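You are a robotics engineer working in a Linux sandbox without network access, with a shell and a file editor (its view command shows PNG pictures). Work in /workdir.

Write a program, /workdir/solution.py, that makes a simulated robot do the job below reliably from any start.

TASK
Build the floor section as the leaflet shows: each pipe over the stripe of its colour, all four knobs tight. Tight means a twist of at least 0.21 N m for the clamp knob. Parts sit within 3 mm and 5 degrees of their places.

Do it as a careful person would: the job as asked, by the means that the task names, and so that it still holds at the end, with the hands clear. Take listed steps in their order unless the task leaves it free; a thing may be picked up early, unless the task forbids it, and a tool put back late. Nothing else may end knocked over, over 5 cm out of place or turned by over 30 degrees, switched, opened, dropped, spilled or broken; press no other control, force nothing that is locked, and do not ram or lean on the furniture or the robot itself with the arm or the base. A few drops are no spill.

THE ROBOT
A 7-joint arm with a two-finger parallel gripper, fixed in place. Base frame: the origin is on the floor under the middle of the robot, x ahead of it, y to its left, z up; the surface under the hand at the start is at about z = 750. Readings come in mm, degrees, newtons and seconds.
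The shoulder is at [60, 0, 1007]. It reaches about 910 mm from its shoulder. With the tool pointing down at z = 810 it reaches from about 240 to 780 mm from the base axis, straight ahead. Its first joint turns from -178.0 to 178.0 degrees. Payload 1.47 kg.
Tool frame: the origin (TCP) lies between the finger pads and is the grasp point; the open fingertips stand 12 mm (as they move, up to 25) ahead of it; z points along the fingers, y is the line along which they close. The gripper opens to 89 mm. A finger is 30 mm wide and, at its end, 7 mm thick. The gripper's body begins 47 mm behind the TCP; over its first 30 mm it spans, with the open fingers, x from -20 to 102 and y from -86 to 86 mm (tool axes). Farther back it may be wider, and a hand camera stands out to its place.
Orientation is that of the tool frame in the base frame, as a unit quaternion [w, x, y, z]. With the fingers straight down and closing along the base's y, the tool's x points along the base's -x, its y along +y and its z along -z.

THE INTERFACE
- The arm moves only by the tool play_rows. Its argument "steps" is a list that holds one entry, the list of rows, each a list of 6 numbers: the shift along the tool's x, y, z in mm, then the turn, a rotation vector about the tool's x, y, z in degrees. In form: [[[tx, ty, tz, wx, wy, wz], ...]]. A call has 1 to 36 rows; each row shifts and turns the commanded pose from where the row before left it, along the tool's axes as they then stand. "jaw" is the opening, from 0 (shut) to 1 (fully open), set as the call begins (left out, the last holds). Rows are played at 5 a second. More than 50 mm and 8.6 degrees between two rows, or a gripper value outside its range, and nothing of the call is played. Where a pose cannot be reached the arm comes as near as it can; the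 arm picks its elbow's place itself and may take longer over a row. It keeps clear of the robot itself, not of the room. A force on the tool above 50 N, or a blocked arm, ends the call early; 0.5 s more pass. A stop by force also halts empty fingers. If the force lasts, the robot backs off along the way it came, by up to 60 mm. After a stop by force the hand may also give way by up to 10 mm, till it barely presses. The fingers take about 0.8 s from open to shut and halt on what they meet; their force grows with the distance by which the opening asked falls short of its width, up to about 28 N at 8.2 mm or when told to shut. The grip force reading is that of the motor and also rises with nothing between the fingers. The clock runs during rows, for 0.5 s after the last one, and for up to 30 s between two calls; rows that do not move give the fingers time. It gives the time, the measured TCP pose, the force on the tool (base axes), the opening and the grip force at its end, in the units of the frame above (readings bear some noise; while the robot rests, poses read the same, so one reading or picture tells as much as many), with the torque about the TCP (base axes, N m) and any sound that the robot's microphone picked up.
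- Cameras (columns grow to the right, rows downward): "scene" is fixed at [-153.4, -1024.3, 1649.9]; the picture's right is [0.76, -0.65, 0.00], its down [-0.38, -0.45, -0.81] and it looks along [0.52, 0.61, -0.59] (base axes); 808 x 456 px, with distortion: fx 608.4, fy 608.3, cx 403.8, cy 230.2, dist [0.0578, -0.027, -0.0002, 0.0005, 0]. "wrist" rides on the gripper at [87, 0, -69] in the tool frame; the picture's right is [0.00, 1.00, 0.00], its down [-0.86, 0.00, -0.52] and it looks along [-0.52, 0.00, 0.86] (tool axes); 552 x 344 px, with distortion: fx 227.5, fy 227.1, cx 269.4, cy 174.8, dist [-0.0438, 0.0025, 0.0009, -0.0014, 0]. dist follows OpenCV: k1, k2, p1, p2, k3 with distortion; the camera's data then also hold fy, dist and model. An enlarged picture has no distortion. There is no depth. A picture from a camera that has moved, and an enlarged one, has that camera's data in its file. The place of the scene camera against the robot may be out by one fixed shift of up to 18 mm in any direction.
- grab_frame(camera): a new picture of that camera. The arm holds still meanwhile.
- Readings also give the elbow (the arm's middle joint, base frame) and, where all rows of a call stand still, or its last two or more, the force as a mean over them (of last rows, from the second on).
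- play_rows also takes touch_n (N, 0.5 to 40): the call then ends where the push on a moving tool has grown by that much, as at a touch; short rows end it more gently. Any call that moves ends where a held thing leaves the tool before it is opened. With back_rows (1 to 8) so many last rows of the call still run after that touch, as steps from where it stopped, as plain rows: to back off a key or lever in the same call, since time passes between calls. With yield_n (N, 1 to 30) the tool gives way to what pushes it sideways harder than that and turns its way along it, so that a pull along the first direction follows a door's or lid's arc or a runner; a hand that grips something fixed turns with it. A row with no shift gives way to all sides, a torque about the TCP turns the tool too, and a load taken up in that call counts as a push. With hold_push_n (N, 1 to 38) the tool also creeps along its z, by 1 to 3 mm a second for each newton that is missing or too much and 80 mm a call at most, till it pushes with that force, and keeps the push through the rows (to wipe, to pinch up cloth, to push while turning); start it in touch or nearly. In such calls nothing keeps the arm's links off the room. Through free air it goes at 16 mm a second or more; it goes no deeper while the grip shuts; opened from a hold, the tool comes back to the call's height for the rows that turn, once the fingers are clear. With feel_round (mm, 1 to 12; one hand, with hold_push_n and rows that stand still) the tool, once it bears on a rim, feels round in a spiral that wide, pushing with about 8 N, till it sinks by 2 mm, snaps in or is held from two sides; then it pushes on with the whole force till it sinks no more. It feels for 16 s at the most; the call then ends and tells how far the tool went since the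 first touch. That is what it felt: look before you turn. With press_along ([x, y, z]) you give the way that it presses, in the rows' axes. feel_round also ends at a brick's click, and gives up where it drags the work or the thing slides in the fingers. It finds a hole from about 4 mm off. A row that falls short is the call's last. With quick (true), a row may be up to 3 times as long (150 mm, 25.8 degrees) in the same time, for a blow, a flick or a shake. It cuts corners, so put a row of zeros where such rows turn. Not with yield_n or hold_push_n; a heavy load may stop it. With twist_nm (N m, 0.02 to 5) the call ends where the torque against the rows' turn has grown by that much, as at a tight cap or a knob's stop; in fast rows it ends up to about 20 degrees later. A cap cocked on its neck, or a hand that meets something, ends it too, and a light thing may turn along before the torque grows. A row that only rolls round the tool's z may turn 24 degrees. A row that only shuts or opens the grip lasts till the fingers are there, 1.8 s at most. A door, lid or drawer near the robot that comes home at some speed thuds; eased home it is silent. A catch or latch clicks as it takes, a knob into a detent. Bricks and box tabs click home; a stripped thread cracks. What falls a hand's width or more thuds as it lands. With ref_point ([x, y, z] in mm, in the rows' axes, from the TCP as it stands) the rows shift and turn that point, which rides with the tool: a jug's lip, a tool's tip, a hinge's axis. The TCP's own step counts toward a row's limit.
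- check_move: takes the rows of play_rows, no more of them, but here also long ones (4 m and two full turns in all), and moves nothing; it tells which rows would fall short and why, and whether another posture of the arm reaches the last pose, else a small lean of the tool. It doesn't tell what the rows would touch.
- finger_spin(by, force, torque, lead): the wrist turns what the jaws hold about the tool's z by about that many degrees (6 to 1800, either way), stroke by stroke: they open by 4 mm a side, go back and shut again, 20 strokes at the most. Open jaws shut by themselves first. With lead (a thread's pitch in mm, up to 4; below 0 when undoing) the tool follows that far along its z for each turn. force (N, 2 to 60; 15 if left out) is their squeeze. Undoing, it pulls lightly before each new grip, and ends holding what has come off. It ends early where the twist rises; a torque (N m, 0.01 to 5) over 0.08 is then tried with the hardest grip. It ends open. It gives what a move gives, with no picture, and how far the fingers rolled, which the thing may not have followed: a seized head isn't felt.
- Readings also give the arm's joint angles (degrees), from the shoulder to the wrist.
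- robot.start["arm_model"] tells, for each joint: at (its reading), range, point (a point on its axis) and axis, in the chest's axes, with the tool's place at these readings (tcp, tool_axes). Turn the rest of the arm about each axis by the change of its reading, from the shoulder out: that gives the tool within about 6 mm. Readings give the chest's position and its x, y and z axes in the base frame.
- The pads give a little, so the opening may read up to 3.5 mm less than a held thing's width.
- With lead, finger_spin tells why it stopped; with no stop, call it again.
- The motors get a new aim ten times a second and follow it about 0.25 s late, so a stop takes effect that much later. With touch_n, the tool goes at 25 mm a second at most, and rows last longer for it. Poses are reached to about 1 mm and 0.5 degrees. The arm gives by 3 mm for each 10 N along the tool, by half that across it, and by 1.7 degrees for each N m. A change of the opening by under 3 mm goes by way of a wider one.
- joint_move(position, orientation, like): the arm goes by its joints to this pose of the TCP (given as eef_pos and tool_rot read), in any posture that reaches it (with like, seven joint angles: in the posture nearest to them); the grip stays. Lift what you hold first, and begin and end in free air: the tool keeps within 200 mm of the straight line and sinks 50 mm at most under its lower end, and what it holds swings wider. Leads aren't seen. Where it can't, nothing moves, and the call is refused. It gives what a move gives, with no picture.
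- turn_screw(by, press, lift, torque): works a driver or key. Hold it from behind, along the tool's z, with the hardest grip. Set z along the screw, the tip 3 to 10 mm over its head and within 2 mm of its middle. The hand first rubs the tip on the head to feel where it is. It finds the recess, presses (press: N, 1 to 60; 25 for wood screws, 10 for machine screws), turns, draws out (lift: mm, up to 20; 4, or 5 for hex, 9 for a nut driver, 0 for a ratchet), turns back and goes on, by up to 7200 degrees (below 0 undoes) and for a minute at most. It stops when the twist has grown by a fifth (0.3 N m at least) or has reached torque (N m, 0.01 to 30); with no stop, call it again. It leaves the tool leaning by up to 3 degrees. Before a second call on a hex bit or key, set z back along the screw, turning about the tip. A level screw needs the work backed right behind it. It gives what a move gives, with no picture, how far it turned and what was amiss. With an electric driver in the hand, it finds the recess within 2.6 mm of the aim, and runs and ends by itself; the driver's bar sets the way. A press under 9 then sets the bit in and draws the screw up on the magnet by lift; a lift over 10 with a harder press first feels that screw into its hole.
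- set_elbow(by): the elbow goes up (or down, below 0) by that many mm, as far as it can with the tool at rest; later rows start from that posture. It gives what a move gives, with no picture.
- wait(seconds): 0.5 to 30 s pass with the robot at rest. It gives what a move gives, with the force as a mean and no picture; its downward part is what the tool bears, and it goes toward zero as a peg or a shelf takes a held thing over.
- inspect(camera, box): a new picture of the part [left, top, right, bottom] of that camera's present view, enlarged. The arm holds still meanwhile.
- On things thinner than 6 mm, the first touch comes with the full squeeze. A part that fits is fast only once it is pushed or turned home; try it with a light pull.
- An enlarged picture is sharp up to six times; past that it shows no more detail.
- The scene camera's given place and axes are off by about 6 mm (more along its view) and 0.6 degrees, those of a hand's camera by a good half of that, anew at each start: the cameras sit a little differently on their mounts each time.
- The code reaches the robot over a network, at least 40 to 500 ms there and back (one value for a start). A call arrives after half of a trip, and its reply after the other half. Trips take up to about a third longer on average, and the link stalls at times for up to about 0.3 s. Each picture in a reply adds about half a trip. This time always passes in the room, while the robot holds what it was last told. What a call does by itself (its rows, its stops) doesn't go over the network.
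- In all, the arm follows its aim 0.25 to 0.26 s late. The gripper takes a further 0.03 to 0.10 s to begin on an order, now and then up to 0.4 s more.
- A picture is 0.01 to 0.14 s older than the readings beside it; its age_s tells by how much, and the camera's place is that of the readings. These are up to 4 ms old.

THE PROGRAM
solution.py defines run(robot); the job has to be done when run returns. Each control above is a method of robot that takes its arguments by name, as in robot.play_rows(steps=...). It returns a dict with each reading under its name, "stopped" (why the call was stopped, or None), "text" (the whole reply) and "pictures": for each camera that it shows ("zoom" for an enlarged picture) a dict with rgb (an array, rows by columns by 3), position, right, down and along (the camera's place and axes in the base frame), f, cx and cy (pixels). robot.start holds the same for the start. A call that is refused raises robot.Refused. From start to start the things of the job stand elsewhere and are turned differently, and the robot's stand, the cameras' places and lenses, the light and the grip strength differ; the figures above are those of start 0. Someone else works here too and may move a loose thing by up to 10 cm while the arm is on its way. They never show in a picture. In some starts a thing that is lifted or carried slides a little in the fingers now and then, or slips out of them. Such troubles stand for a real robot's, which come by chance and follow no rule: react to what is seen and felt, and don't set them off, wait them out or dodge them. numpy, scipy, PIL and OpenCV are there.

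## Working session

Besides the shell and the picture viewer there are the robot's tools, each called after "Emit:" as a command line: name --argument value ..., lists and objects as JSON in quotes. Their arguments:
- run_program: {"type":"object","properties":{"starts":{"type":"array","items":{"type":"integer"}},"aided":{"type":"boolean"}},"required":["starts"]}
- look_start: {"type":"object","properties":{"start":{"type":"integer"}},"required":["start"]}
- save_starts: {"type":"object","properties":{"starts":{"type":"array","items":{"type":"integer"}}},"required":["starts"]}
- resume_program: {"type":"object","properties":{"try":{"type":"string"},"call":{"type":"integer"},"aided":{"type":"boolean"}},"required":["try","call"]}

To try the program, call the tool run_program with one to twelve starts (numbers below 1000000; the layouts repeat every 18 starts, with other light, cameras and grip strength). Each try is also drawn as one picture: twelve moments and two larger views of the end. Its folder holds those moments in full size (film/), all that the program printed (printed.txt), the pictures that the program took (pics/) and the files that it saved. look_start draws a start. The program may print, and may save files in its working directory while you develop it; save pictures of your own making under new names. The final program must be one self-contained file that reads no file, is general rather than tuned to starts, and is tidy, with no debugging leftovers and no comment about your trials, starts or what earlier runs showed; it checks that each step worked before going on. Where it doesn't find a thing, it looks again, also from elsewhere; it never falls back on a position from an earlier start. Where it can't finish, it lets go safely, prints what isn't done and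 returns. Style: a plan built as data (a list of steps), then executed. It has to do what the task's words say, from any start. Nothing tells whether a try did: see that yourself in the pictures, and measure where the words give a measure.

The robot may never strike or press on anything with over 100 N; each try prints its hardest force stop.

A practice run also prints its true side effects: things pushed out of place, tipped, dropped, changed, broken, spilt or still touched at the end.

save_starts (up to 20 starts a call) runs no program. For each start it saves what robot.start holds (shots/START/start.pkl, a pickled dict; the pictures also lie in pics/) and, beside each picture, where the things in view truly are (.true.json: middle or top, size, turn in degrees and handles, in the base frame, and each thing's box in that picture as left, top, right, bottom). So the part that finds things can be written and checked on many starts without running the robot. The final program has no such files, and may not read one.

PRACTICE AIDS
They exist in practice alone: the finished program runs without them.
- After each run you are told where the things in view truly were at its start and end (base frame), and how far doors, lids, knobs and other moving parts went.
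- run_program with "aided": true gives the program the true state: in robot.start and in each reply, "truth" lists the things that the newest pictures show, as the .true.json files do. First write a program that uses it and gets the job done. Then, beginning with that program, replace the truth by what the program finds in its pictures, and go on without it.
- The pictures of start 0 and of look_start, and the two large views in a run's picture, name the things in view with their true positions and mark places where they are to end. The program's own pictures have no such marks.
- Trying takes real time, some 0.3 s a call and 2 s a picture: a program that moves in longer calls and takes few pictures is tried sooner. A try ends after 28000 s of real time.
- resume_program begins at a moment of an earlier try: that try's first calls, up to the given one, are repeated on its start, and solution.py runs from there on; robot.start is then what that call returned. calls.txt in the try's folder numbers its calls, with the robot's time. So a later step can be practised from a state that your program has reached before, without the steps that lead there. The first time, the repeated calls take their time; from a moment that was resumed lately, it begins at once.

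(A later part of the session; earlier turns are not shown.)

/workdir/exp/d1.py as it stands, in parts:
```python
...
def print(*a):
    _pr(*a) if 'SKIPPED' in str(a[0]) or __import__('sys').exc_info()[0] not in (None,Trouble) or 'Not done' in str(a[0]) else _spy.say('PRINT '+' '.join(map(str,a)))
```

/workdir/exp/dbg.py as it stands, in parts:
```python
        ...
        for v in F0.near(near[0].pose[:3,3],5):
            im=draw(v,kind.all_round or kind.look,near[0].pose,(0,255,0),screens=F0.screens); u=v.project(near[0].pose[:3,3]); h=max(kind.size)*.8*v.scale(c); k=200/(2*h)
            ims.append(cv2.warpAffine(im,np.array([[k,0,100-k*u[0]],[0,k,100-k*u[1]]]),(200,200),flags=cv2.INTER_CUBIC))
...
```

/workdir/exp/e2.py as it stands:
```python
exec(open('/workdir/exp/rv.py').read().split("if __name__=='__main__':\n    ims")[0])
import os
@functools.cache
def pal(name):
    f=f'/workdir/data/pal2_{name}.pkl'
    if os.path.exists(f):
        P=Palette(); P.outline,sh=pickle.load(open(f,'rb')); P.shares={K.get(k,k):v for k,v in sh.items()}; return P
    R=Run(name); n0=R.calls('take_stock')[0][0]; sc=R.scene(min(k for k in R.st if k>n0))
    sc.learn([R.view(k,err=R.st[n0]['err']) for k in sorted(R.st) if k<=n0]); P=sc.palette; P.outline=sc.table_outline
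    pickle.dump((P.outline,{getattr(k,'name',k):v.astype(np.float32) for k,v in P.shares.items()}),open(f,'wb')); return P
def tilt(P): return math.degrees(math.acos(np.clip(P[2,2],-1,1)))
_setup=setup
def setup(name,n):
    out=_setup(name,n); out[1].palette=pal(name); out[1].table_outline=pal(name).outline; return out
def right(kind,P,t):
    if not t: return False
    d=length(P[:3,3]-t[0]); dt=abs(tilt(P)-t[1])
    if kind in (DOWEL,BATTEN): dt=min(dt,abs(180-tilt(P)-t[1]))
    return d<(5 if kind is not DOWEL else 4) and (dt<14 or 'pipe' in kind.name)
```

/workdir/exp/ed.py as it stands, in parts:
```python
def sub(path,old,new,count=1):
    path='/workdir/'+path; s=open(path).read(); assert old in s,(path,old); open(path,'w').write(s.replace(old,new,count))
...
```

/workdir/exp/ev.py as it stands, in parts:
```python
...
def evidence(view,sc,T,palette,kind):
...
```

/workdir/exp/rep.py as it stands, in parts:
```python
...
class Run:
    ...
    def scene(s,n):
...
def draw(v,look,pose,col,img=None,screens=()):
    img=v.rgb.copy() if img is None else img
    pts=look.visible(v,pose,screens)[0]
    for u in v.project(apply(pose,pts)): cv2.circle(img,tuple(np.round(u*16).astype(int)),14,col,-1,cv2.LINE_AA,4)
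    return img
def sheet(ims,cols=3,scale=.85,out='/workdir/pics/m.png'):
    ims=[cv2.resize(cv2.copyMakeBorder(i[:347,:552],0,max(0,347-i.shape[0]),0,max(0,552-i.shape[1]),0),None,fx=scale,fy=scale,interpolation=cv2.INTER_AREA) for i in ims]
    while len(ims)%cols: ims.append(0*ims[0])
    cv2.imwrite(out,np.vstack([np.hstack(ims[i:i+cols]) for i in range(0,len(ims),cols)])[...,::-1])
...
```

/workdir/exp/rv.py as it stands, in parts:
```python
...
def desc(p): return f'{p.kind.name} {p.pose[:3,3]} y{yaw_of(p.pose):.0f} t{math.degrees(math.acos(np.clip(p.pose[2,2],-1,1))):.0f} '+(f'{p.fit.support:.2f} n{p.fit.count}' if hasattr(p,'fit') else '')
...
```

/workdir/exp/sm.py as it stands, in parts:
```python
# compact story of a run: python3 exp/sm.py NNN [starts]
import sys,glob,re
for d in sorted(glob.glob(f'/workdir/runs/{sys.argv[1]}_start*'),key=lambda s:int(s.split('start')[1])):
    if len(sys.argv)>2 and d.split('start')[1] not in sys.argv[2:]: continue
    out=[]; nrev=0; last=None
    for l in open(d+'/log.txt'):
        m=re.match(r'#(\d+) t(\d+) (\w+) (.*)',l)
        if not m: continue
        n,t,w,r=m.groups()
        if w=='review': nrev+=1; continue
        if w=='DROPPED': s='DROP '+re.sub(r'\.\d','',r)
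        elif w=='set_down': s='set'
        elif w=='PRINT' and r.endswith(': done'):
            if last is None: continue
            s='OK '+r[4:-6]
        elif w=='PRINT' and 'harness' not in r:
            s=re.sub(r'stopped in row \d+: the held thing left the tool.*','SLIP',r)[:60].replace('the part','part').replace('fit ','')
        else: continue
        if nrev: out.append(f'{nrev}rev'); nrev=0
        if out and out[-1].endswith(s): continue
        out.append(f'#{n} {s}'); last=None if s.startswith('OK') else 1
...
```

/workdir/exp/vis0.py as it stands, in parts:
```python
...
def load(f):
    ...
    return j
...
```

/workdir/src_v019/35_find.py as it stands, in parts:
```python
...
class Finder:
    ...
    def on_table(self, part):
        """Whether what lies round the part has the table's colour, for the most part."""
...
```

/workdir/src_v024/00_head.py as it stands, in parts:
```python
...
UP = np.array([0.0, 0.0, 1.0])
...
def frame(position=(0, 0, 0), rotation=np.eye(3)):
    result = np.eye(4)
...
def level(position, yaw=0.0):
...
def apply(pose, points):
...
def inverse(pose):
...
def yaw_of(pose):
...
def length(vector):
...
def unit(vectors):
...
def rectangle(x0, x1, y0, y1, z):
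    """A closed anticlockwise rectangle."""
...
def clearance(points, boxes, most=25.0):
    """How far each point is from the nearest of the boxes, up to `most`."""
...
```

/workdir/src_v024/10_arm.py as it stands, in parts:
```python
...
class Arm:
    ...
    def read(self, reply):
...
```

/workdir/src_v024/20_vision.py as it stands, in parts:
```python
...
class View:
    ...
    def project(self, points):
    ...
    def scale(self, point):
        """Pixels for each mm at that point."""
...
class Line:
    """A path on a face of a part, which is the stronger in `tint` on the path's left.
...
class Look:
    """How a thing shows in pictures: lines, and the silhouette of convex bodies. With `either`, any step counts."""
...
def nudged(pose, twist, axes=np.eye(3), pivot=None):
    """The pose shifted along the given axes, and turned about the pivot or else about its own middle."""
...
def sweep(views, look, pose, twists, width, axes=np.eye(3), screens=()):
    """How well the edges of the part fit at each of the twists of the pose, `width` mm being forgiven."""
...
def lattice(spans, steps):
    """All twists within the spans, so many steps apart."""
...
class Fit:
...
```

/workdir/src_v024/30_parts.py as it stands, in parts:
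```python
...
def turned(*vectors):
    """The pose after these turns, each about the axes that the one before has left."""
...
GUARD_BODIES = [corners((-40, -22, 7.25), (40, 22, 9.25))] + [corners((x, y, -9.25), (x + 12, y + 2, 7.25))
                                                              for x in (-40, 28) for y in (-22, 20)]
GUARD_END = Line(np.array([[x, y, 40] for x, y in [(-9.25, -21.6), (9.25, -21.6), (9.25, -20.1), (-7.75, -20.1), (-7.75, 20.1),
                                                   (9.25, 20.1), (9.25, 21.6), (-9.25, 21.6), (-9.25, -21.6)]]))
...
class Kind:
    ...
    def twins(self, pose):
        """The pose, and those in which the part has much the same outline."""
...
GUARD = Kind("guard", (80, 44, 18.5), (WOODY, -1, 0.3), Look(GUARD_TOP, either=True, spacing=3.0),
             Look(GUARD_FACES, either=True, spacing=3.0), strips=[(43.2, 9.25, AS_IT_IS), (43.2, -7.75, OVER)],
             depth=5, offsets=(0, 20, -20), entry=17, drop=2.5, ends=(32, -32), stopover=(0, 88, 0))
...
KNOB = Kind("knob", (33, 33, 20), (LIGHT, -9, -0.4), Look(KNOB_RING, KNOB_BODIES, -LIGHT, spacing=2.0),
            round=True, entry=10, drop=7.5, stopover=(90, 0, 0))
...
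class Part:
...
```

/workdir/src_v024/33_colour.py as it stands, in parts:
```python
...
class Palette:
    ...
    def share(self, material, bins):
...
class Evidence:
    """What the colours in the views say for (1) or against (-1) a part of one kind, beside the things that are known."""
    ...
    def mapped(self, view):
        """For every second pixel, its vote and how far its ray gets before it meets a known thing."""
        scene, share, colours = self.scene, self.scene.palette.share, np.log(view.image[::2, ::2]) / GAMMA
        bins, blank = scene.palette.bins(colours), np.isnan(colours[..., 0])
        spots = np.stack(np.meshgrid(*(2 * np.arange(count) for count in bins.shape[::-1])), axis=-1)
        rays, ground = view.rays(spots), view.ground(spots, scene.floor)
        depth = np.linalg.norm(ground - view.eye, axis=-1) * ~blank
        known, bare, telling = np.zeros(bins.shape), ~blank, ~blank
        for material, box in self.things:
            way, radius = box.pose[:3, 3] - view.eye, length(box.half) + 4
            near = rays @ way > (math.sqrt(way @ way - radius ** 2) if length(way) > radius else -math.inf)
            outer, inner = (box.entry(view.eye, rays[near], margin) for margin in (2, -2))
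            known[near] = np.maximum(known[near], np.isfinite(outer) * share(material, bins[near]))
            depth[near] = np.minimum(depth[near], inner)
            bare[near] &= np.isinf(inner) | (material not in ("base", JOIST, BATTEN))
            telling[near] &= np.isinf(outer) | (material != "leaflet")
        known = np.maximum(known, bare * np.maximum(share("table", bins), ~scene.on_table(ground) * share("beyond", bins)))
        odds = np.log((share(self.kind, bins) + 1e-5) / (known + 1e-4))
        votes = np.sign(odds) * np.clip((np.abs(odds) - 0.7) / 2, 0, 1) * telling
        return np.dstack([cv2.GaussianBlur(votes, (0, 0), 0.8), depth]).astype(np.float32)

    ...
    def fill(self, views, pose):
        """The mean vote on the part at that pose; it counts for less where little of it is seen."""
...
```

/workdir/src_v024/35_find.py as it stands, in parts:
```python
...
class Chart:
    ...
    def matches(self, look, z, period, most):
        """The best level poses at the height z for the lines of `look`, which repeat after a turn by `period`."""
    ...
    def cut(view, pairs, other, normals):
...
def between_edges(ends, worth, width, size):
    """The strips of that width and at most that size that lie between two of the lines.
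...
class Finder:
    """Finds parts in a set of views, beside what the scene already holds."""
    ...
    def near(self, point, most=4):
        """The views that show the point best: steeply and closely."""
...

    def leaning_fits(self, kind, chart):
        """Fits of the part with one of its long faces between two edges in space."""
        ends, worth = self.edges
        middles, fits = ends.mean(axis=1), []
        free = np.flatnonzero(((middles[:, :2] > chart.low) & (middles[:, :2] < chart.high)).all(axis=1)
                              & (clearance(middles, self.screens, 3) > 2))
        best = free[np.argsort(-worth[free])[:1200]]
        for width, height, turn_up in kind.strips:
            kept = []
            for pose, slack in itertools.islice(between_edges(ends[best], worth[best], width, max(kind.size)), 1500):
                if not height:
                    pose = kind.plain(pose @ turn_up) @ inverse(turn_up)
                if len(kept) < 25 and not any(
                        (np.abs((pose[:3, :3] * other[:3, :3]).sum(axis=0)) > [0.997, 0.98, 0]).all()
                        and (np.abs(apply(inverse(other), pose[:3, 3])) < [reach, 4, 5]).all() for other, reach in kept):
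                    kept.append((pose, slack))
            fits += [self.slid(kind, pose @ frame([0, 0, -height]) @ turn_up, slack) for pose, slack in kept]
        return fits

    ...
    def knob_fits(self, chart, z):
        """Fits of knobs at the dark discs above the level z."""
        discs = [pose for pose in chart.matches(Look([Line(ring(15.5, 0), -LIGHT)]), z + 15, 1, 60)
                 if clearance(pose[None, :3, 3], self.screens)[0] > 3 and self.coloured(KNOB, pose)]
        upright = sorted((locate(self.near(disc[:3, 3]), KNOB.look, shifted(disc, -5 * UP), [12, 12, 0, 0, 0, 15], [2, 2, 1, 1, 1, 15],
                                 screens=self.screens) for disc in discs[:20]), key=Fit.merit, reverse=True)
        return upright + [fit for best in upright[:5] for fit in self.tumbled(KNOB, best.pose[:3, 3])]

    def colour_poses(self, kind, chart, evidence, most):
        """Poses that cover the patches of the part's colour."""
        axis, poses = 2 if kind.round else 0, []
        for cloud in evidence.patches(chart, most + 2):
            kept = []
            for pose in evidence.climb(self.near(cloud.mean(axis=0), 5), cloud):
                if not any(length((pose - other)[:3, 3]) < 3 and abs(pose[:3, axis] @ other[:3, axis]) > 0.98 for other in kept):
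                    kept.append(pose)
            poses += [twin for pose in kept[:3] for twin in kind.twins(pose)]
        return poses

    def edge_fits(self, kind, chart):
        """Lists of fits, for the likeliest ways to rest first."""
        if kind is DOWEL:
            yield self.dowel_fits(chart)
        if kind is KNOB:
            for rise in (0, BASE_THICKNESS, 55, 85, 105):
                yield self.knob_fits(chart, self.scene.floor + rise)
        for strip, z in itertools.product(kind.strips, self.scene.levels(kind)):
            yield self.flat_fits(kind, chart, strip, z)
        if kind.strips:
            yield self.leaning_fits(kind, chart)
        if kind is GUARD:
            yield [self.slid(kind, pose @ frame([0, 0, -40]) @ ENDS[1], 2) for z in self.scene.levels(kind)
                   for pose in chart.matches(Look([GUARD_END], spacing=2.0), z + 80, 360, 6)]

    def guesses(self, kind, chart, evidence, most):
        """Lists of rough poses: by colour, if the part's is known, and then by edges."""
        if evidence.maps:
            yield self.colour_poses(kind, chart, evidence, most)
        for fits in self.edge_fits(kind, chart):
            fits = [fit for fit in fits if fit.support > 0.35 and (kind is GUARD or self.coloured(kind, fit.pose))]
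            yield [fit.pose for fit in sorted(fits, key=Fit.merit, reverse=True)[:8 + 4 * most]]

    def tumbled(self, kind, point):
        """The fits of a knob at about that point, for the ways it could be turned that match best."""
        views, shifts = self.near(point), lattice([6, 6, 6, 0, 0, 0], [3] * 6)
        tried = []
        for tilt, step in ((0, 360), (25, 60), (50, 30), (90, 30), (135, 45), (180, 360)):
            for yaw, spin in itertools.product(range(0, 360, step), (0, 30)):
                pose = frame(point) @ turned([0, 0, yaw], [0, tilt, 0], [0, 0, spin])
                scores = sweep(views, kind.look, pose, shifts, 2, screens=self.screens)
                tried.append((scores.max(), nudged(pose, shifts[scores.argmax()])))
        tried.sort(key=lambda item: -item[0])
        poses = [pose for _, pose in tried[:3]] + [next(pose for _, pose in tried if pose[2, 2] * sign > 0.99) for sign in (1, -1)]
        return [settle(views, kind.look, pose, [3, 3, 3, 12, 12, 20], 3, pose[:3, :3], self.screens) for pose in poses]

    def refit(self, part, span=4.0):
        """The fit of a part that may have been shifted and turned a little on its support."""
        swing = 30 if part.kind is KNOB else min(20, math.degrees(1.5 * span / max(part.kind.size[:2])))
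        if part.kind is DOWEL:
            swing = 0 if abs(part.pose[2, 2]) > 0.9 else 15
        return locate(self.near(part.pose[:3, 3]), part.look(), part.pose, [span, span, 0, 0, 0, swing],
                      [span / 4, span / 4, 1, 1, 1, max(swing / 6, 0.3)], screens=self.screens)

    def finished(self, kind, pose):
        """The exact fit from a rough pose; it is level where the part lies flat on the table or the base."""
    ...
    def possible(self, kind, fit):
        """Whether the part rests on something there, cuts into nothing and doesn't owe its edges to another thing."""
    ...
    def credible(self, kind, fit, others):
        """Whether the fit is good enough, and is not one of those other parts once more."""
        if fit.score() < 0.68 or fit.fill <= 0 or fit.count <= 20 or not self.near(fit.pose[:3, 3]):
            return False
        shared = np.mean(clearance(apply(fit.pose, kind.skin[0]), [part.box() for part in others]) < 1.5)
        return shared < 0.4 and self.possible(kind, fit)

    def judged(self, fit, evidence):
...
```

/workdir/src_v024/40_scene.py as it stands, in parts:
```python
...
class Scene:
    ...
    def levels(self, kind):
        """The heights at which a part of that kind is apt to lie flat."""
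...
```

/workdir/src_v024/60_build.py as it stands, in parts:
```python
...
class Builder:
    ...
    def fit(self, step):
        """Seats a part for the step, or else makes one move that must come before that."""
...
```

View /workdir/pics/m.png

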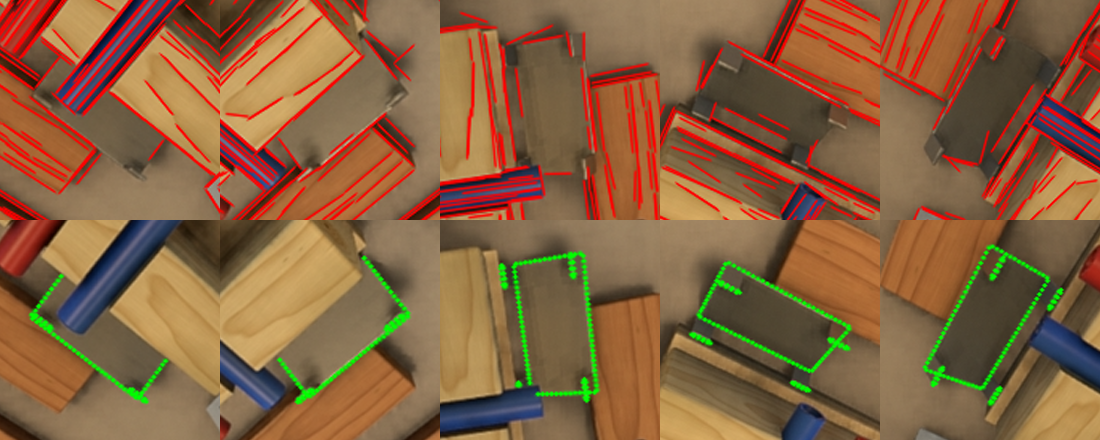

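```bash
cd /workdir && export OMP_NUM_THREADS=1; cat exp/mkset.py exp/ed.py; cat > /tmp/p.py <<'E'
exec(open('/workdir/exp/ed.py').read())
sub('src/35_find.py','''    def leaning_fits(self, kind, chart):
        """Fits of the part with one of its long faces between two edges in space."""
        ends, worth = self.edges
        middles, fits = ends.mean(axis=1), []
        free = np.flatnonzero(((middles[:, :2] > chart.low) & (middles[:, :2] < chart.high)).all(axis=1)
                              & (clearance(middles, self.screens, 3) > 2))
        best = free[np.argsort(-worth[free])[:1200]]
        for width, height, turn_up in kind.strips:
            kept = []
            for pose, slack in itertools.islice(between_edges(ends[best], worth[best], width, max(kind.size)), 1500):
''','''    def free_edges(self, chart):
        """The edges over the chart that belong to no known thing, the worthiest first, and their worth."""
        ends, worth = self.edges
        middles = ends.mean(axis=1)
        free = np.flatnonzero(((middles[:, :2] > chart.low) & (middles[:, :2] < chart.high)).all(axis=1)
                              & (clearance(middles, self.screens, 3) > 2))
        best = free[np.argsort(-worth[free])[:1200]]
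        return ends[best], worth[best]

    def hinged_fits(self, chart):
        """Fits of a guard that shows only one edge clearly: its plate is swung round each such edge."""
        seeds, tried = [], []
        for start, end in self.free_edges(chart)[0]:
            middle, way = (start + end) / 2, unit(end - start)
            if len(seeds) < 40 and length(end - start) < 86 and not any(
                    abs(way @ other) > 0.98 and length(np.cross(middle - place, other)) < 4 and length(middle - place) < 30
                    for place, other, _ in seeds):
                seeds.append((middle, way, length(end - start)))
        for (middle, way, span), side, swing, spin in itertools.product(seeds, (1, -1), (-48, 0, 48), (0, 90)):
            along, across = (21.6, 39.8) if spin else (39.8, 21.6)
            level_way = unit(np.cross(UP, way))
            hinge = frame(middle, np.c_[side * way, side * level_way, np.cross(way, level_way)]) @ turned([swing, 0, 0])
            if span < 2 * along + 6:
                twists = lattice([along + 3 - span / 2, 0, 0, 24, 0, 0], [3, 1, 1, 8, 1, 1])
                plate = Look([Line(rectangle(-along, along, 0, 2 * across, 0))], either=True)
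                scores = sweep(self.near(middle), plate, hinge, twists, 1.5, hinge[:3, :3], self.screens)
                pose = nudged(hinge, twists[scores.argmax()], hinge[:3, :3]) @ level([0, across, -8.25], spin)
                tried += [(scores.max(), pose)] * bool(clearance(apply(pose, [[0, 0, 8]]), self.screens)[0] > 0)
        return [self.finished(GUARD, twin) for _, pose in sorted(tried, key=lambda item: -item[0])[:10] for twin in GUARD.twins(pose)]

    def leaning_fits(self, kind, chart):
        """Fits of the part with one of its long faces between two edges in space."""
        (ends, worth), fits = self.free_edges(chart), []
        for width, height, turn_up in kind.strips:
            kept = []
            for pose, slack in itertools.islice(between_edges(ends, worth, width, max(kind.size)), 1500):
''')
sub('src/35_find.py','''chart.matches(Look([GUARD_END], spacing=2.0), z + 80, 360, 6)]
''','''chart.matches(Look([GUARD_END], spacing=2.0), z + 80, 360, 6)]
            yield self.hinged_fits(chart)
''')
E
python3 /tmp/p.py; time python3 exp/dbg.py 024_53:505:guard:575,-128,769 024_53:559:guard:575,-128,769
```

```text
# builds the set of searches for a lost part: python3 exp/mkset.py 021 022 ... > data/set.pkl
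exec(open('/workdir/exp/rv.py').read().split("if __name__=='__main__':\n    ims")[0])
out=[]
for d in sorted(sum([glob.glob(f'/workdir/runs/{a}_*') for a in sys.argv[1:]],[])):
    name=d.split('/')[-1]; R=Run(name); ks=sorted(R.st); seen=[]
    takes=[0]+[n for n,_ in R.calls('take') ]+[10**6]
    for n,r in R.calls('review'):
        m=re.match(r'(\d+) views at \[(.*?)\] r(\d+)',r); nv=int(m[1]); c=vec(m[2]); rad=float(m[3])
        if nv>5 or n not in R.st or n<takes[1]: continue
        sc=R.scene(n); a=max(t for t in takes if t<=n); b=min(t for t in takes if t>n)
        T={}
        for k in sorted((k for k in ks if a+8<k<b-3),key=lambda k:-abs(k-n)):
            for t in R.st[k]['truth'] or []: T[t['name']+str(np.round(np.array(t['centre'])/8))]=t
        known=sc.loose+[Part(p.kind,sc.base@p.pose) for p in sc.built.values()]
        for kind in KIT:
            if sc.missing(kind)<=0: continue
            ts=[t for t in T.values() if t['name'].endswith(kind.name) and not any(p.kind is kind and length(p.pose[:3,3]-t['centre'])<9 for p in known)]
            ts=[t for t in ts if (np.abs(np.array(t['centre'][:2])-c)<rad).all()]
            t=ts[-1] if ts else None
            key=(kind.name,t and tuple(np.round(np.array(t['centre'])/8)),rad>200, bool(t) and length(np.array(t['centre'][:2])-c)<60)
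            if seen.count(key)>=(1 if t else 2): continue
            seen.append(key); out.append((name,n,kind.name,t and (t['centre'],t['tilt'],t['yaw'])))
pickle.dump(out,open('/workdir/data/set.pkl','wb'))
import collections; print(len(out),collections.Counter((k,bool(t)) for _,_,k,t in out))
def sub(path,old,new,count=1):
    path='/workdir/'+path; s=open(path).read(); assert old in s,(path,old); open(path,'w').write(s.replace(old,new,count))
def cut(path,a,b,new):
    path='/workdir/'+path; s=open(path).read(); i=s.index(a); j=s.index(b,i) if b else len(s); open(path,'w').write(s[:i]+new+s[j:])
024_53:505:guard:575,-128,769 found [] truth [([352.0, -269.0, 759.0], 0), ([575.0, -128.0, 769.0], 151), ([543.0, 172.0, 832.0], 0)] hints 0
   guard [ 573.7 -127.7  785.9] y-0 t174  sup 0.41 n 416 fill -0.49 score 0.17 possible True
024_53:559:guard:575,-128,769 found [] truth [([538.0, 47.0, 832.0], 0), ([575.0, -128.0, 769.0], 151), ([543.0, 172.0, 832.0], 0)] hints 0
   guard [ 557.8 -115.8  784.5] y117 t96  sup 0.30 n 73 fill 0.02 score 0.29 possible False
   guard [ 559.3 -113.6  787.6] y114 t97  sup 0.30 n 57 fill 0.01 score 0.28 possible False
   guard [ 572.3 -107.9  785.8] y118 t83  sup 0.35 n 52 fill -0.20 score 0.23 possible False
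   guard [ 577.3 -107.4  785.8] y114 t82  sup 0.28 n 40 fill -0.19 score 0.16 possible False
   guard [ 591.2 -112.4  777.9] y50 t60  sup 0.12 n 142 fill 0.06 score 0.14 possible False
real	0m18.100s
user	0m17.801s
sys	0m0.312s
```

```bash
cd /workdir && export OMP_NUM_THREADS=1; cat > exp/t2.py <<'E'
exec(open('/workdir/exp/e2.py').read())
R,sc,views,chart=setup('024_start53',505); F=Finder(views,sc); G=np.load('/tmp/g53.npy')
ends,worth=F.free_edges(chart); print(len(ends))
ims=[v.rgb.copy() for v in views]
seeds=[]
for k,(start,end) in enumerate(ends):
    middle, way = (start + end) / 2, unit(end - start)
    if len(seeds) < 60 and length(end - start) < 86 and not any(abs(way @ other) > 0.98 and length(np.cross(middle - place, other)) < 4 and length(middle - place) < 30 for place, other, _ in seeds):
        seeds.append((middle, way, length(end - start)))
        if length(middle-G[:3,3])<45: print(len(seeds),k,apply(inverse(G),[start,end]).ravel(),worth[k])
        for v,im in zip(views,ims):
            s=v.project(np.array([start,end])); cv2.line(im,tuple((s[0]*16).astype(int)),tuple((s[1]*16).astype(int)),(255,0,0),1,cv2.LINE_AA,4)
sheet(ims[1:],2,1)
t=time.time()
for f in F.hinged_fits(chart): print(desc(Part(GUARD,f.pose)),round(f.support,2),f.count,F.possible(GUARD,f))
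print(time.time()-t)
E
python3 exp/t2.py
```

```text
1200
25 72 [  5.8  22.3   8.2 -38.1  21.9   8.8] 13.937313763530392
46 129 [ 23.2  21.6   4.1 -27.7  22.4   2.7] 11.864343729534014
guard [ 460.6 -237.   728.3] y-91 t64  0.37 175 False
guard [ 462.  -251.8  738.6] y-93 t115  0.31 197 False
guard [ 593.4 -235.4  729.3] y-90 t70  0.45 292 False
guard [ 593.3 -251.5  735.3] y-90 t110  0.41 246 False
guard [524.4 -41.  817.6] y89 t71  0.66 95 False
guard [508.3 -41.5 822.7] y89 t108  0.47 176 False
guard [539.7 -17.7 848.3] y87 t70  0.5 201 True
guard [523.7 -17.  853.5] y88 t109  0.51 282 True
guard [569.8  -5.7 916.6] y89 t42  0.38 317 False
guard [559.2  -4.8 927.3] y89 t138  0.41 299 False
guard [535.8 -11.9 819.1] y-93 t37  0.46 234 True
guard [545.8 -12.7 838.9] y-93 t142  0.37 361 True
guard [ 486.6 -226.9  749.8] y-103 t70  0.38 293 False
guard [ 487.  -243.8  753.2] y-106 t111  0.34 241 False
guard [539.1 -34.2 874.2] y87 t55  0.48 299 True
guard [525.1 -33.4 883.7] y87 t125  0.42 375 False
guard [572.7  69.  865.4] y-93 t60  0.49 192 True
guard [558.   68.9 874. ] y-93 t120  0.46 238 True
guard [541.8 -58.8 865.1] y-91 t72  0.46 217 True
guard [557.9 -59.7 870.4] y-91 t108  0.42 297 True
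1.2745022773742676
```

View /workdir/pics/m.png

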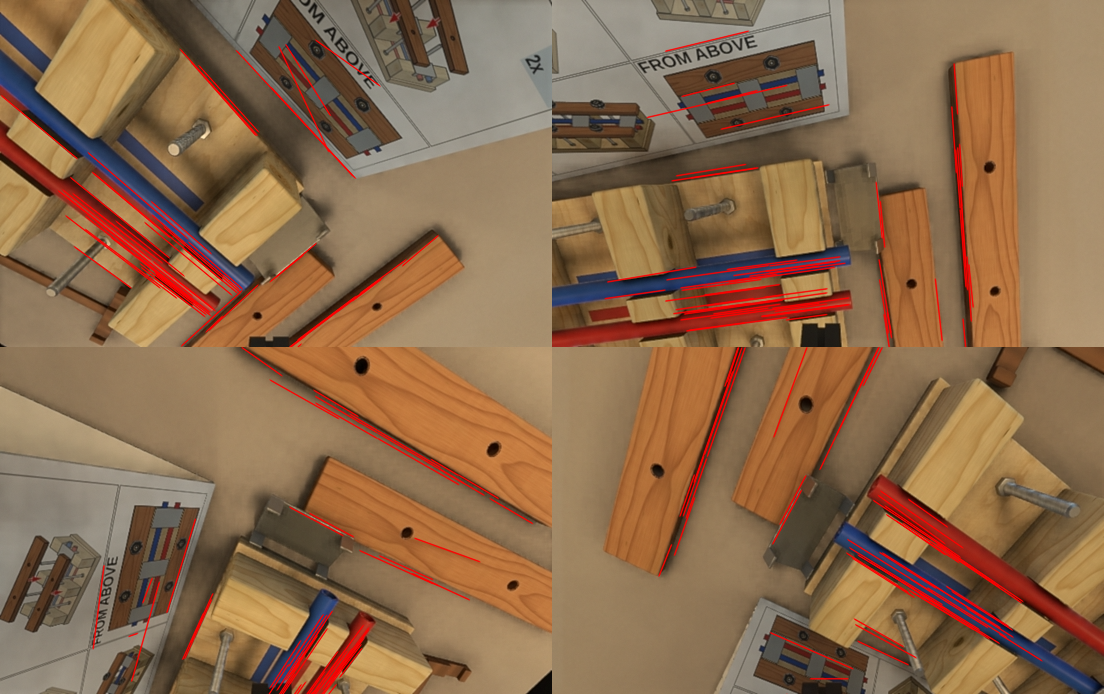

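```bash
cd /workdir && export OMP_NUM_THREADS=1; cat > /tmp/p.py <<'E'
exec(open('/workdir/exp/ed.py').read())
cut('src/35_find.py','    def hinged_fits','    def leaning_fits','''    def hinged_fits(self, chart):
        """Fits of a guard that shows only one long edge clearly: its plate is swung round each such edge."""
        seeds, tried, plate = [], [], Look([Line(rectangle(-39.8, 39.8, 0, 43.2, 0)[1:])], either=True, spacing=3.0)
        for start, end in self.free_edges(chart)[0]:
            middle, way = (start + end) / 2, unit(end - start)
            if len(seeds) < 150 and length(end - start) < 86 and not any(
                    abs(way @ other) > 0.98 and length(np.cross(middle - place, other)) < 3 and length(middle - place) < 30
                    for place, other, _ in seeds):
                seeds.append((middle, way, length(end - start)))
        for (middle, way, span), side, swing in itertools.product(seeds, (1, -1), (-36, 0, 36)):
            across, twists = unit(np.cross(UP, way)), lattice([43 - span / 2, 0, 0, 16, 0, 0], [3, 1, 1, 8, 1, 1])
            hinge = frame(middle, np.c_[side * way, side * across, np.cross(way, across)]) @ turned([swing, 0, 0])
            scores = sweep(self.near(middle), plate, hinge, twists, 1.2, hinge[:3, :3], self.screens)
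            pose = nudged(hinge, twists[scores.argmax()], hinge[:3, :3]) @ frame([0, 21.6, -8.25])
            points = apply(pose, GUARD_BODIES[0])
            if points[:, 2].min() > self.scene.floor - 4 and clearance(points * 0.8 + points.mean(axis=0) * 0.2, self.screens).min() > -1:
                tried.append((scores.max(), pose))
        return [self.finished(GUARD, twin) for _, pose in sorted(tried, key=lambda item: -item[0])[:20] for twin in GUARD.twins(pose)]

''')
E
python3 /tmp/p.py; sed -i 's/^for f in F.hinged_fits(chart): print/for f in F.hinged_fits(chart):\n    if f.support>.5: print/' exp/t2.py; python3 exp/t2.py;  sed -i 's/,505)/,559)/' exp/t2.py; python3 exp/t2.py; python3 exp/mkset.py 021 023 024
```

```text
1200
25 72 [  5.8  22.3   8.2 -38.1  21.9   8.8] 13.937313763530392
46 129 [ 23.2  21.6   4.1 -27.7  22.4   2.7] 11.864343729534014
guard [532.8 -18.4 824.5] y-93 t44  0.51 179 True
guard [542.9 -56.8 852. ] y88 t54  0.51 282 True
guard [525.6  26.7 894.7] y87 t36  0.55 154 False
guard [535.4  25.3 909.5] y89 t145  0.5 133 False
guard [535.   64.6 836. ] y87 t14  0.56 262 True
guard [532.1 -70.7 856.9] y87 t52  0.55 274 True
guard [536.9 -11.5 815. ] y-93 t50  0.51 231 True
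3.450237512588501
1200
45 142 [-21.7  21.9  10.   16.6  21.5  10.4] 10.54487580477553
guard [539.1 -19.9 819. ] y-93 t36  0.65 234 True
guard [537.5  47.9 831.5] y-3 t2  0.88 232 False
guard [537.8  47.4 848.4] y-3 t178  0.61 372 False
guard [547.1 -13.6 792.9] y87 t27  0.51 186 True
guard [539.6 -12.7 808.5] y87 t153  0.74 136 True
guard [539.4 -14.5 822.2] y-93 t39  0.54 242 False
guard [539.  -19.4 819.4] y87 t37  0.64 247 True
guard [539.3 -17.2 817.4] y-93 t35  0.53 213 True
guard [532.4 -18.8 779.1] y86 t15  0.57 123 False
guard [534.3 -15.4 835.5] y-93 t14  0.5 357 True
guard [534.4 -18.5 775.9] y87 t22  0.62 151 False
guard [541.2 -13.3 800.5] y87 t5  0.71 112 True
guard [540.8 -12.2 818. ] y87 t177  0.57 172 True
guard [549.4 -13.4 797.4] y87 t34  0.63 186 True
guard [539.9 -12.7 806.8] y87 t149  0.69 135 True
4.031712293624878
363 Counter({('dowel', True): 106, ('guard', True): 51, ('joist', True): 44, ('knob', False): 44, ('red pipe', True): 24, ('dowel', False): 23, ('blue pipe', True): 23, ('guard', False): 11, ('batten', True): 10, ('batten', False): 9, ('joist', False): 7, ('blue pipe', False): 7, ('red pipe', False): 4})
```

```bash
cd /workdir && export OMP_NUM_THREADS=1; cat > /tmp/p.py <<'E'
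exec(open('/workdir/exp/ed.py').read())
sub('src/33_colour.py','''        known = np.maximum(known, bare * np.maximum(share("table", bins), ~scene.on_table(ground) * share("beyond", bins)))
        odds = np.log((share(self.kind, bins) + 1e-5) / (known + 1e-4))
        votes = np.sign(odds) * np.clip((np.abs(odds) - 0.7) / 2, 0, 1) * telling
''','''        table = bare * np.maximum(share("table", bins), ~scene.on_table(ground) * share("beyond", bins))
        odds = np.log((share(self.kind, bins) + 1e-5) / (np.maximum(known, table) + 1e-4))
        votes = np.sign(odds) * np.clip((np.abs(odds) - 0.7) / 2, 0, 1) * telling
        if self.kind is GUARD:  # it may mirror the table
            votes[(votes < 0) & (table >= known)] *= 0.15
''')
sub('src/35_find.py','def hinged_fits(self, chart):','def hinged_fits(self, chart, evidence):')
sub('src/35_find.py','tried.append((scores.max(), pose))','tried.append((scores.max() + evidence.fill(self.near(middle), pose) / 2, pose))')
sub('src/35_find.py','yield self.hinged_fits(chart)','yield self.hinged_fits(chart, evidence)')
sub('src/35_find.py','def edge_fits(self, kind, chart):','def edge_fits(self, kind, chart, evidence):')
sub('src/35_find.py','in self.edge_fits(kind, chart):','in self.edge_fits(kind, chart, evidence):')
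sub('exp/t2.py','F.hinged_fits(chart)','F.hinged_fits(chart,ev)')
sub('exp/t2.py','t=time.time()','t=time.time(); ev=Evidence(views,sc,GUARD); print("true fill",F.judged(Fit(G,0,0),ev).fill)')
sub('exp/t2.py','f.count,F.possible','f.count,round(F.judged(f,ev).fill,2),F.possible')
E
python3 /tmp/p.py; python3 exp/t2.py;  sed -i 's/,559)/,505)/' exp/t2.py; python3 exp/t2.py
```

```text
1200
45 142 [-21.7  21.9  10.   16.6  21.5  10.4] 10.54487580477553
true fill -0.05994961258388139
guard [537.5  47.9 831.5] y-3 t2  0.88 232 -0.09 False
guard [537.8  47.4 848.4] y-3 t178  0.61 372 -0.08 False
guard [ 574.4 -129.6  763.2] y1 t8  0.59 210 0.03 True
guard [ 573.7 -127.9  777.3] y-0 t168  0.51 330 -0.09 True
guard [ 574.9 -136.1  755.1] y-2 t25  0.83 244 0.03 False
guard [ 575.1 -128.9  770.2] y-2 t155  0.74 336 -0.07 True
guard [ 574.8 -136.   755.5] y-2 t30  0.73 249 0.04 False
guard [ 575.1 -128.5  769.9] y-2 t152  0.73 333 -0.06 True
guard [ 574.9 -136.1  755. ] y-2 t25  0.83 244 0.02 False
guard [ 575.1 -128.9  770.2] y-2 t155  0.74 336 -0.07 True
guard [636.8  89.1 853.9] y63 t137  0.55 42 -0.01 True
guard [ 574.9 -135.9  755.5] y-2 t29  0.72 248 0.04 False
guard [ 575.  -127.8  770.2] y-2 t150  0.62 329 -0.05 True
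guard [ 573.1 -127.6  770. ] y0 t15  0.53 232 0.01 True
guard [ 575.5 -128.5  771. ] y-3 t21  0.56 259 0.02 True
4.264378786087036
1200
25 72 [  5.8  22.3   8.2 -38.1  21.9   8.8] 13.937313763530392
46 129 [ 23.2  21.6   4.1 -27.7  22.4   2.7] 11.864343729534014
true fill -0.08912080700829232
guard [ 576.  -127.2  773.2] y-3 t13  0.53 289 -0.06 True
guard [ 574.2 -126.8  778.7] y-2 t27  0.64 294 -0.07 True
guard [ 574.6 -129.4  765.8] y-3 t4  0.59 287 -0.05 True
guard [ 575.  -136.5  755. ] y-3 t27  0.79 289 -0.06 False
guard [ 575.2 -128.7  770.1] y-3 t153  0.76 422 -0.09 True
guard [ 574.3 -127.   773.6] y-3 t14  0.54 289 -0.06 True
3.959866762161255
```

```bash
cd /workdir && export OMP_NUM_THREADS=1; cat > /tmp/p.py <<'E'
exec(open('/workdir/exp/ed.py').read())
sub('src/35_find.py','fit.fill <= 0 or','fit.fill <= -0.15 * (kind is GUARD) or')
sub('src/35_find.py','''            poses += [twin for pose in kept[:3] for twin in kind.twins(pose)]
''','''            poses += [twin for pose in kept[:3] for twin in kind.twins(pose)]
            poses += [fit.pose for fit in self.tumbled(kept[0][:3, 3])] if kind is KNOB else []
''')
sub('src/35_find.py','self.tumbled(KNOB, best.pose[:3, 3])','self.tumbled(best.pose[:3, 3])')
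cut('src/35_find.py','    def tumbled','    def refit',open('/workdir/src/35_find.py').read().split('    def tumbled')[1].split('    def refit')[0].replace('(self, kind, point)','    def tumbled(self, point)').replace('kind.look','KNOB.look'))
E
python3 /tmp/p.py; grep -n -A14 'def tumbled' src/35_find.py; python3 exp/dbg.py 024_38:575:knob:296,185,765 024_38:509:knob:296,185,765 024_38:758:knob:296,185,765; time python3 exp/e3.py gua
```

```text
271:    def tumbled(self, point):
272-        """The fits of a knob at about that point, for the ways it could be turned that match best."""
273-        views, shifts = self.near(point), lattice([6, 6, 6, 0, 0, 0], [3] * 6)
274-        tried = []
275-        for tilt, step in ((0, 360), (25, 60), (50, 30), (90, 30), (135, 45), (180, 360)):
276-            for yaw, spin in itertools.product(range(0, 360, step), (0, 30)):
277-                pose = frame(point) @ turned([0, 0, yaw], [0, tilt, 0], [0, 0, spin])
278-                scores = sweep(views, KNOB.look, pose, shifts, 2, screens=self.screens)
279-                tried.append((scores.max(), nudged(pose, shifts[scores.argmax()])))
280-        tried.sort(key=lambda item: -item[0])
281-        poses = [pose for _, pose in tried[:3]] + [next(pose for _, pose in tried if pose[2, 2] * sign > 0.99) for sign in (1, -1)]
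282-        return [settle(views, KNOB.look, pose, [3, 3, 3, 12, 12, 20], 3, pose[:3, :3], self.screens) for pose in poses]
283-
284-    def refit(self, part, span=4.0):
285-        """The fit of a part that may have been shifted and turned a little on its support."""
024_38:575:knob:296,185,765 found ['knob [296.1 184.8 765.5] y-129 t90 0.75 n203'] truth [] hints 0
   knob [296.1 184.8 765.5] y-129 t90  sup 0.75 n 203 fill 0.52 score 1.00 possible True
   knob [296.1 184.8 765.5] y-129 t90  sup 0.73 n 199 fill 0.52 score 0.98 possible True
   knob [296.1 184.8 765.5] y-129 t90  sup 0.73 n 199 fill 0.52 score 0.98 possible True
   knob [296.1 184.8 765.5] y-129 t90  sup 0.72 n 199 fill 0.52 score 0.97 possible True
   knob [296.5 184.4 765.2] y-131 t93  sup 0.65 n 195 fill 0.55 score 0.91 possible True
   knob [296.5 184.4 765.3] y-131 t93  sup 0.64 n 195 fill 0.55 score 0.90 possible True
024_38:509:knob:296,185,765 found ['knob [296.1 184.2 765.5] y-129 t90 0.79 n215'] truth [] hints 0
   knob [296.1 184.2 765.5] y-129 t90  sup 0.79 n 215 fill 0.57 score 1.06 possible True
   knob [296.1 184.2 765.5] y-129 t90  sup 0.79 n 215 fill 0.57 score 1.06 possible True
   knob [296.2 184.5 767.3] y-129 t88  sup 0.77 n 214 fill 0.56 score 1.03 possible True
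   knob [297.6 183.3 762.9] y-114 t130  sup 0.47 n 174 fill 0.44 score 0.68 possible False
   knob [296.  185.2 763.9] y-56 t163  sup 0.40 n 181 fill 0.48 score 0.63 possible True
   knob [292.6 184.9 764.9] y66 t125  sup 0.39 n 176 fill 0.49 score 0.63 possible True
024_38:758:knob:296,185,765 found ['knob [296.  184.7 765.5] y-130 t90 0.76 n200'] truth [] hints 0
   knob [296.  184.7 765.5] y-130 t90  sup 0.76 n 200 fill 0.53 score 1.00 possible True
   knob [296.  184.7 765.5] y-130 t90  sup 0.75 n 200 fill 0.53 score 1.00 possible True
   knob [296.  184.7 765.5] y-130 t90  sup 0.73 n 200 fill 0.53 score 0.98 possible True
   knob [296.  184.7 765.5] y-130 t90  sup 0.73 n 200 fill 0.53 score 0.98 possible True
   knob [296.  184.7 765.5] y-130 t90  sup 0.72 n 201 fill 0.53 score 0.97 possible True
   knob [294.8 185.8 765.8] y-59 t166  sup 0.39 n 203 fill 0.50 score 0.63 possible True
gua 021_22:642 none +- GOT 0.75/0.01 [439. 109. 793.] t89 d-1
gua 021_24:984 t0 +- GOT 0.80/0.19 [ 437. -268.  768.] t154 d189
gua 021_27:469 t90 +- nothing
gua 023_35:414 t90 +- nothing
gua 024_46:950 t90 +- nothing
gua 024_49:376 t25 +- GOT 0.85/-0.00 [ 640. -451.  785.] t7 d308
gua 024_49:405 t0 +- nothing
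62 55 8.178573708380423
real	4m20.517s
user	7m45.054s
sys	0m2.869s
```

```bash
cd /workdir && export OMP_NUM_THREADS=1; python3 - <<'E'
import pickle
for s in pickle.load(open('data/set.pkl','rb')):
    if s[2]=='guard' and (s[0][:3]+s[0][-2:],s[1]) in [('02127',469),('02335',414),('02446',950),('02449',376),('02449',405),('02124',984)]: print(s)
E
python3 exp/sm.py 024 46 37; python3 exp/dbg.py 024_49:376:guard:640,-451,785 021_24:984:guard:437,-268,768
```

```text
('021_start24', 984, 'guard', ([378.0, -448.0, 759.0], 0, 160.0))
('021_start27', 469, 'guard', ([519.0, 102.0, 816.0], 90, 86.0))
('023_start35', 414, 'guard', ([593.0, 122.0, 816.0], 90, 84.0))
('024_start46', 950, 'guard', ([600.0, -359.0, 790.0], 90, -48.0))
('024_start49', 376, 'guard', ([510.0, -172.0, 768.0], 25, -119.0))
('024_start49', 405, 'guard', ([656.0, -468.0, 759.0], 0, 91.0))
== 024_start37 t2919 1rev; #181 DROP dowel from [438  14 912. ]; 2rev; #232 OK dowel 5; #267 DROP joist from [410 127 826]; 1rev; #303 OK joist 1; #396 DROP guard from [ 664 -425  800. ]; 1rev; #427 OK guard 1; 1rev; #491 DROP batten from [ 415 -387  802]; 1rev; #525 OK batten 1; #535 DROP batten from [ 416 -303  876]; 1rev; #567 OK batten 2; #579 DROP knob from [452 115 892]; 3rev; #616 OK guard 3; #648 set; #677 OK knob 2; #686 set; #712 OK knob 3; 4rev; #781 knob 4: no such part is to be seen; 4rev; #852 knob 4: no such part is to be seen; 3rev; #913 knob 4: no such part is to be seen; 3rev; #972 knob 4: no such part is to be seen; 3rev; #1013 set; #1017 DROP knob from [444 157 871]; 1rev; #1053 OK knob 4; #1053 DROP (pushed) red pipe 1 by -7; #1074 OK ten knob 1; 1rev; #1132 red pipe 1: part sits 2.4 mm from its place; #1143 OK red pipe 1; 1rev; #1154 The floor section is built.
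== 024_start46 t2997 #70 DROP dowel from [519 291 912]; 2rev; #114 OK dowel 1; #125 DROP dowel from [379 327 876]; 2rev; #167 OK dowel 2; #221 set; 1rev; #378 dowel 5: it does not go in; #379 set; 1rev; #421 OK dowel 5; #430 set; #446 DROP dowel from [511.  133 909]; 2rev; #477 set; 1rev; #520 OK dowel 6; #532 DROP joist from [633 368 900]; 1rev; #566 OK joist 1; 1rev; #582 joist 2: the hand touched something 26 mm above the grip; #604 OK joist 2; #616 DROP joist from [586 341 945]; 2rev; #648 set; 1rev; #676 set; #705 OK joist 3; #781 DROP guard from [ 557 -264  854. ]; 2rev; #823 OK guard 2; #832 set; 1rev; #858 set; 1rev; #884 set; 1rev; #908 set; 1rev; #933 set; 1rev; #959 set; #986 OK guard 3; 1rev; #1008 DROP batten from [569  -9 901]; 1rev; #1033 blue pipe 1: part sits 3.4 mm from its place; #1046 OK blue pipe 1; #1184 DROP (pushed) blue pipe 1 by -7; #1206 OK ten knob 1; 2rev; #1274 The floor section is built.
024_49:376:guard:640,-451,785 found ['guard [ 639.6 -451.1  784.6] y4 t7 0.85 n110'] truth [([656.0, -468.0, 759.0], 0), ([510.0, -172.0, 768.0], 25), ([511.0, 157.0, 832.0], 0)] hints 0
   guard [ 639.6 -451.1  784.6] y4 t7  sup 0.85 n 110 fill -0.00 score 0.82 possible True
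021_24:984:guard:437,-268,768 found ['guard [ 437.  -268.3  768.3] y177 t154 0.80 n541'] truth [([437.0, -268.0, 768.0], 154), ([400.0, -445.0, 759.0], 0), ([618.0, -430.0, 759.0], 0)] hints 0
   guard [ 437.  -268.3  768.3] y177 t154  sup 0.80 n 541 fill 0.19 score 0.89 possible True
   guard [ 437.  -268.3  768.3] y-3 t154  sup 0.80 n 541 fill 0.18 score 0.89 possible True
   guard [ 437.  -268.3  768.3] y177 t154  sup 0.80 n 541 fill 0.19 score 0.89 possible True
   guard [ 437.  -268.3  768.3] y177 t154  sup 0.80 n 541 fill 0.19 score 0.89 possible True
   guard [ 436.3 -275.7  753.3] y-3 t27  sup 0.80 n 371 fill 0.20 score 0.89 possible False
   guard [ 436.2 -275.7  753.4] y-3 t27  sup 0.79 n 371 fill 0.20 score 0.88 possible False
```

View /workdir/pics/m.png

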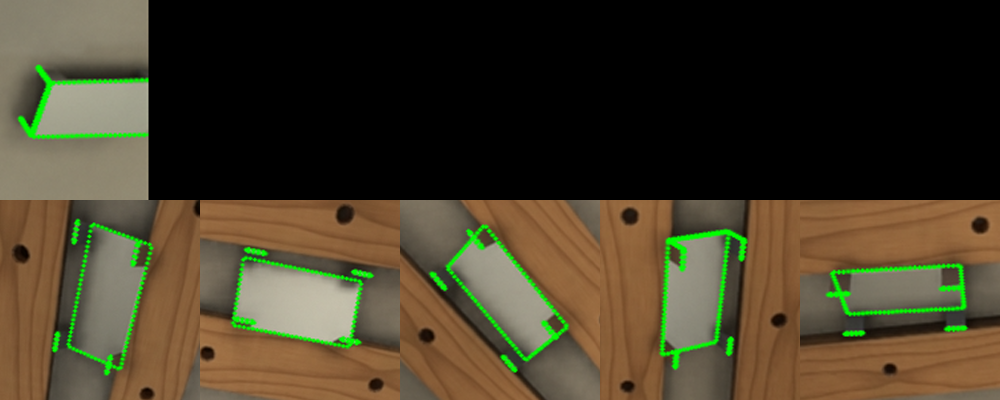

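```bash
cd /workdir && export OMP_NUM_THREADS=1; cat > exp/t1.py <<'E'
exec(open('/workdir/exp/e2.py').read())
ims=[]
for name,n,c,yw in (('021_start27',469,[519,102,816],86),('023_start35',414,[593,122,816],84),('024_start46',950,[600,-359,790],-48)):
    R,sc,views,chart=setup(name,n); F=Finder(views,sc); ev=Evidence(views,sc,GUARD)
    best=[]
    for yaw in range(0,360,90):
      for d in (-6,0,6):
        P=frame(c)@turned([0,0,yaw+yw+d],[0,90,0]); best.append(F.judged(F.finished(GUARD,P),ev))
    b=max(best,key=lambda f:f.support); print(wt(b.pose),b.support,b.count,b.fill,F.possible(GUARD,b),tilt(b.pose),sc.base[2,3])
    for z in sc.levels(GUARD): print([(p[:3,3].round().tolist(),round(yaw_of(p))) for p in chart.matches(Look([GUARD_END], spacing=2.0), z + 80, 360, 6)])
    for v in views:
        im=draw(v,GUARD.all_round,b.pose,(0,255,0),screens=F.screens) if v is views[2] else v.rgb.copy()
        u=v.project(b.pose[:3,3]+20*UP); h=64*v.scale(b.pose[:3,3]); k=220/(2*h)
        ims.append(cv2.warpAffine(im,np.array([[k,0,110-k*u[0]],[0,k,110-k*u[1]]]),(220,220),flags=cv2.INTER_CUBIC))
cv2.imwrite('/workdir/pics/m.png',np.vstack([np.hstack(ims[i:i+5]) for i in (0,5,10)])[...,::-1])
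E
python3 exp/t1.py
```

```text
[519.5 101.6 816.3   4.7  89.9  -4.7] 0.7394957983193278 119 0.01 True 89.99999999999977 776.265512858382
[([457.0, 192.0, 830.0], 0), ([517.0, 116.0, 830.0], 86), ([457.0, 150.0, 830.0], 0), ([495.0, 150.0, 830.0], 0), ([457.0, 214.0, 830.0], 0), ([517.0, 98.0, 830.0], -89)]
[([453.0, 120.0, 856.0], 0), ([467.0, 140.0, 856.0], 0), ([535.0, 282.0, 856.0], -89), ([493.0, 104.0, 856.0], 0), ([499.0, 136.0, 856.0], 0), ([467.0, 160.0, 856.0], 0)]
[593.5 120.9 816.    5.1  89.9  -5.1] 0.7846153846153846 65 0.01 True 90.00000000000009 775.965512858382
[([539.0, 104.0, 830.0], 178), ([557.0, 102.0, 830.0], 0), ([521.0, -92.0, 830.0], 0), ([579.0, -188.0, 830.0], 86), ([687.0, -50.0, 830.0], 0), ([559.0, -68.0, 830.0], 0)]
[([649.0, -18.0, 856.0], 0), ([583.0, -188.0, 856.0], -89), ([649.0, -38.0, 856.0], 0), ([663.0, -70.0, 856.0], 0), ([547.0, 82.0, 856.0], 0), ([641.0, -62.0, 856.0], 0)]
[ 599.9 -359.   790.2  -33.2   85.5   33.2] 0.7861507128309573 491 0.01 True 90.00000000000024 776.1655128583819
[([481.0, -299.0, 830.0], -89), ([493.0, -281.0, 830.0], 93), ([477.0, -281.0, 830.0], 93), ([465.0, -299.0, 830.0], -89), ([635.0, -495.0, 830.0], -56), ([663.0, -461.0, 830.0], 26)]
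[([479.0, -305.0, 856.0], 93), ([491.0, -417.0, 856.0], 20), ([537.0, -259.0, 856.0], 86), ([593.0, -463.0, 856.0], 93), ([471.0, -323.0, 856.0], -89), ([615.0, -489.0, 856.0], -63)]
```

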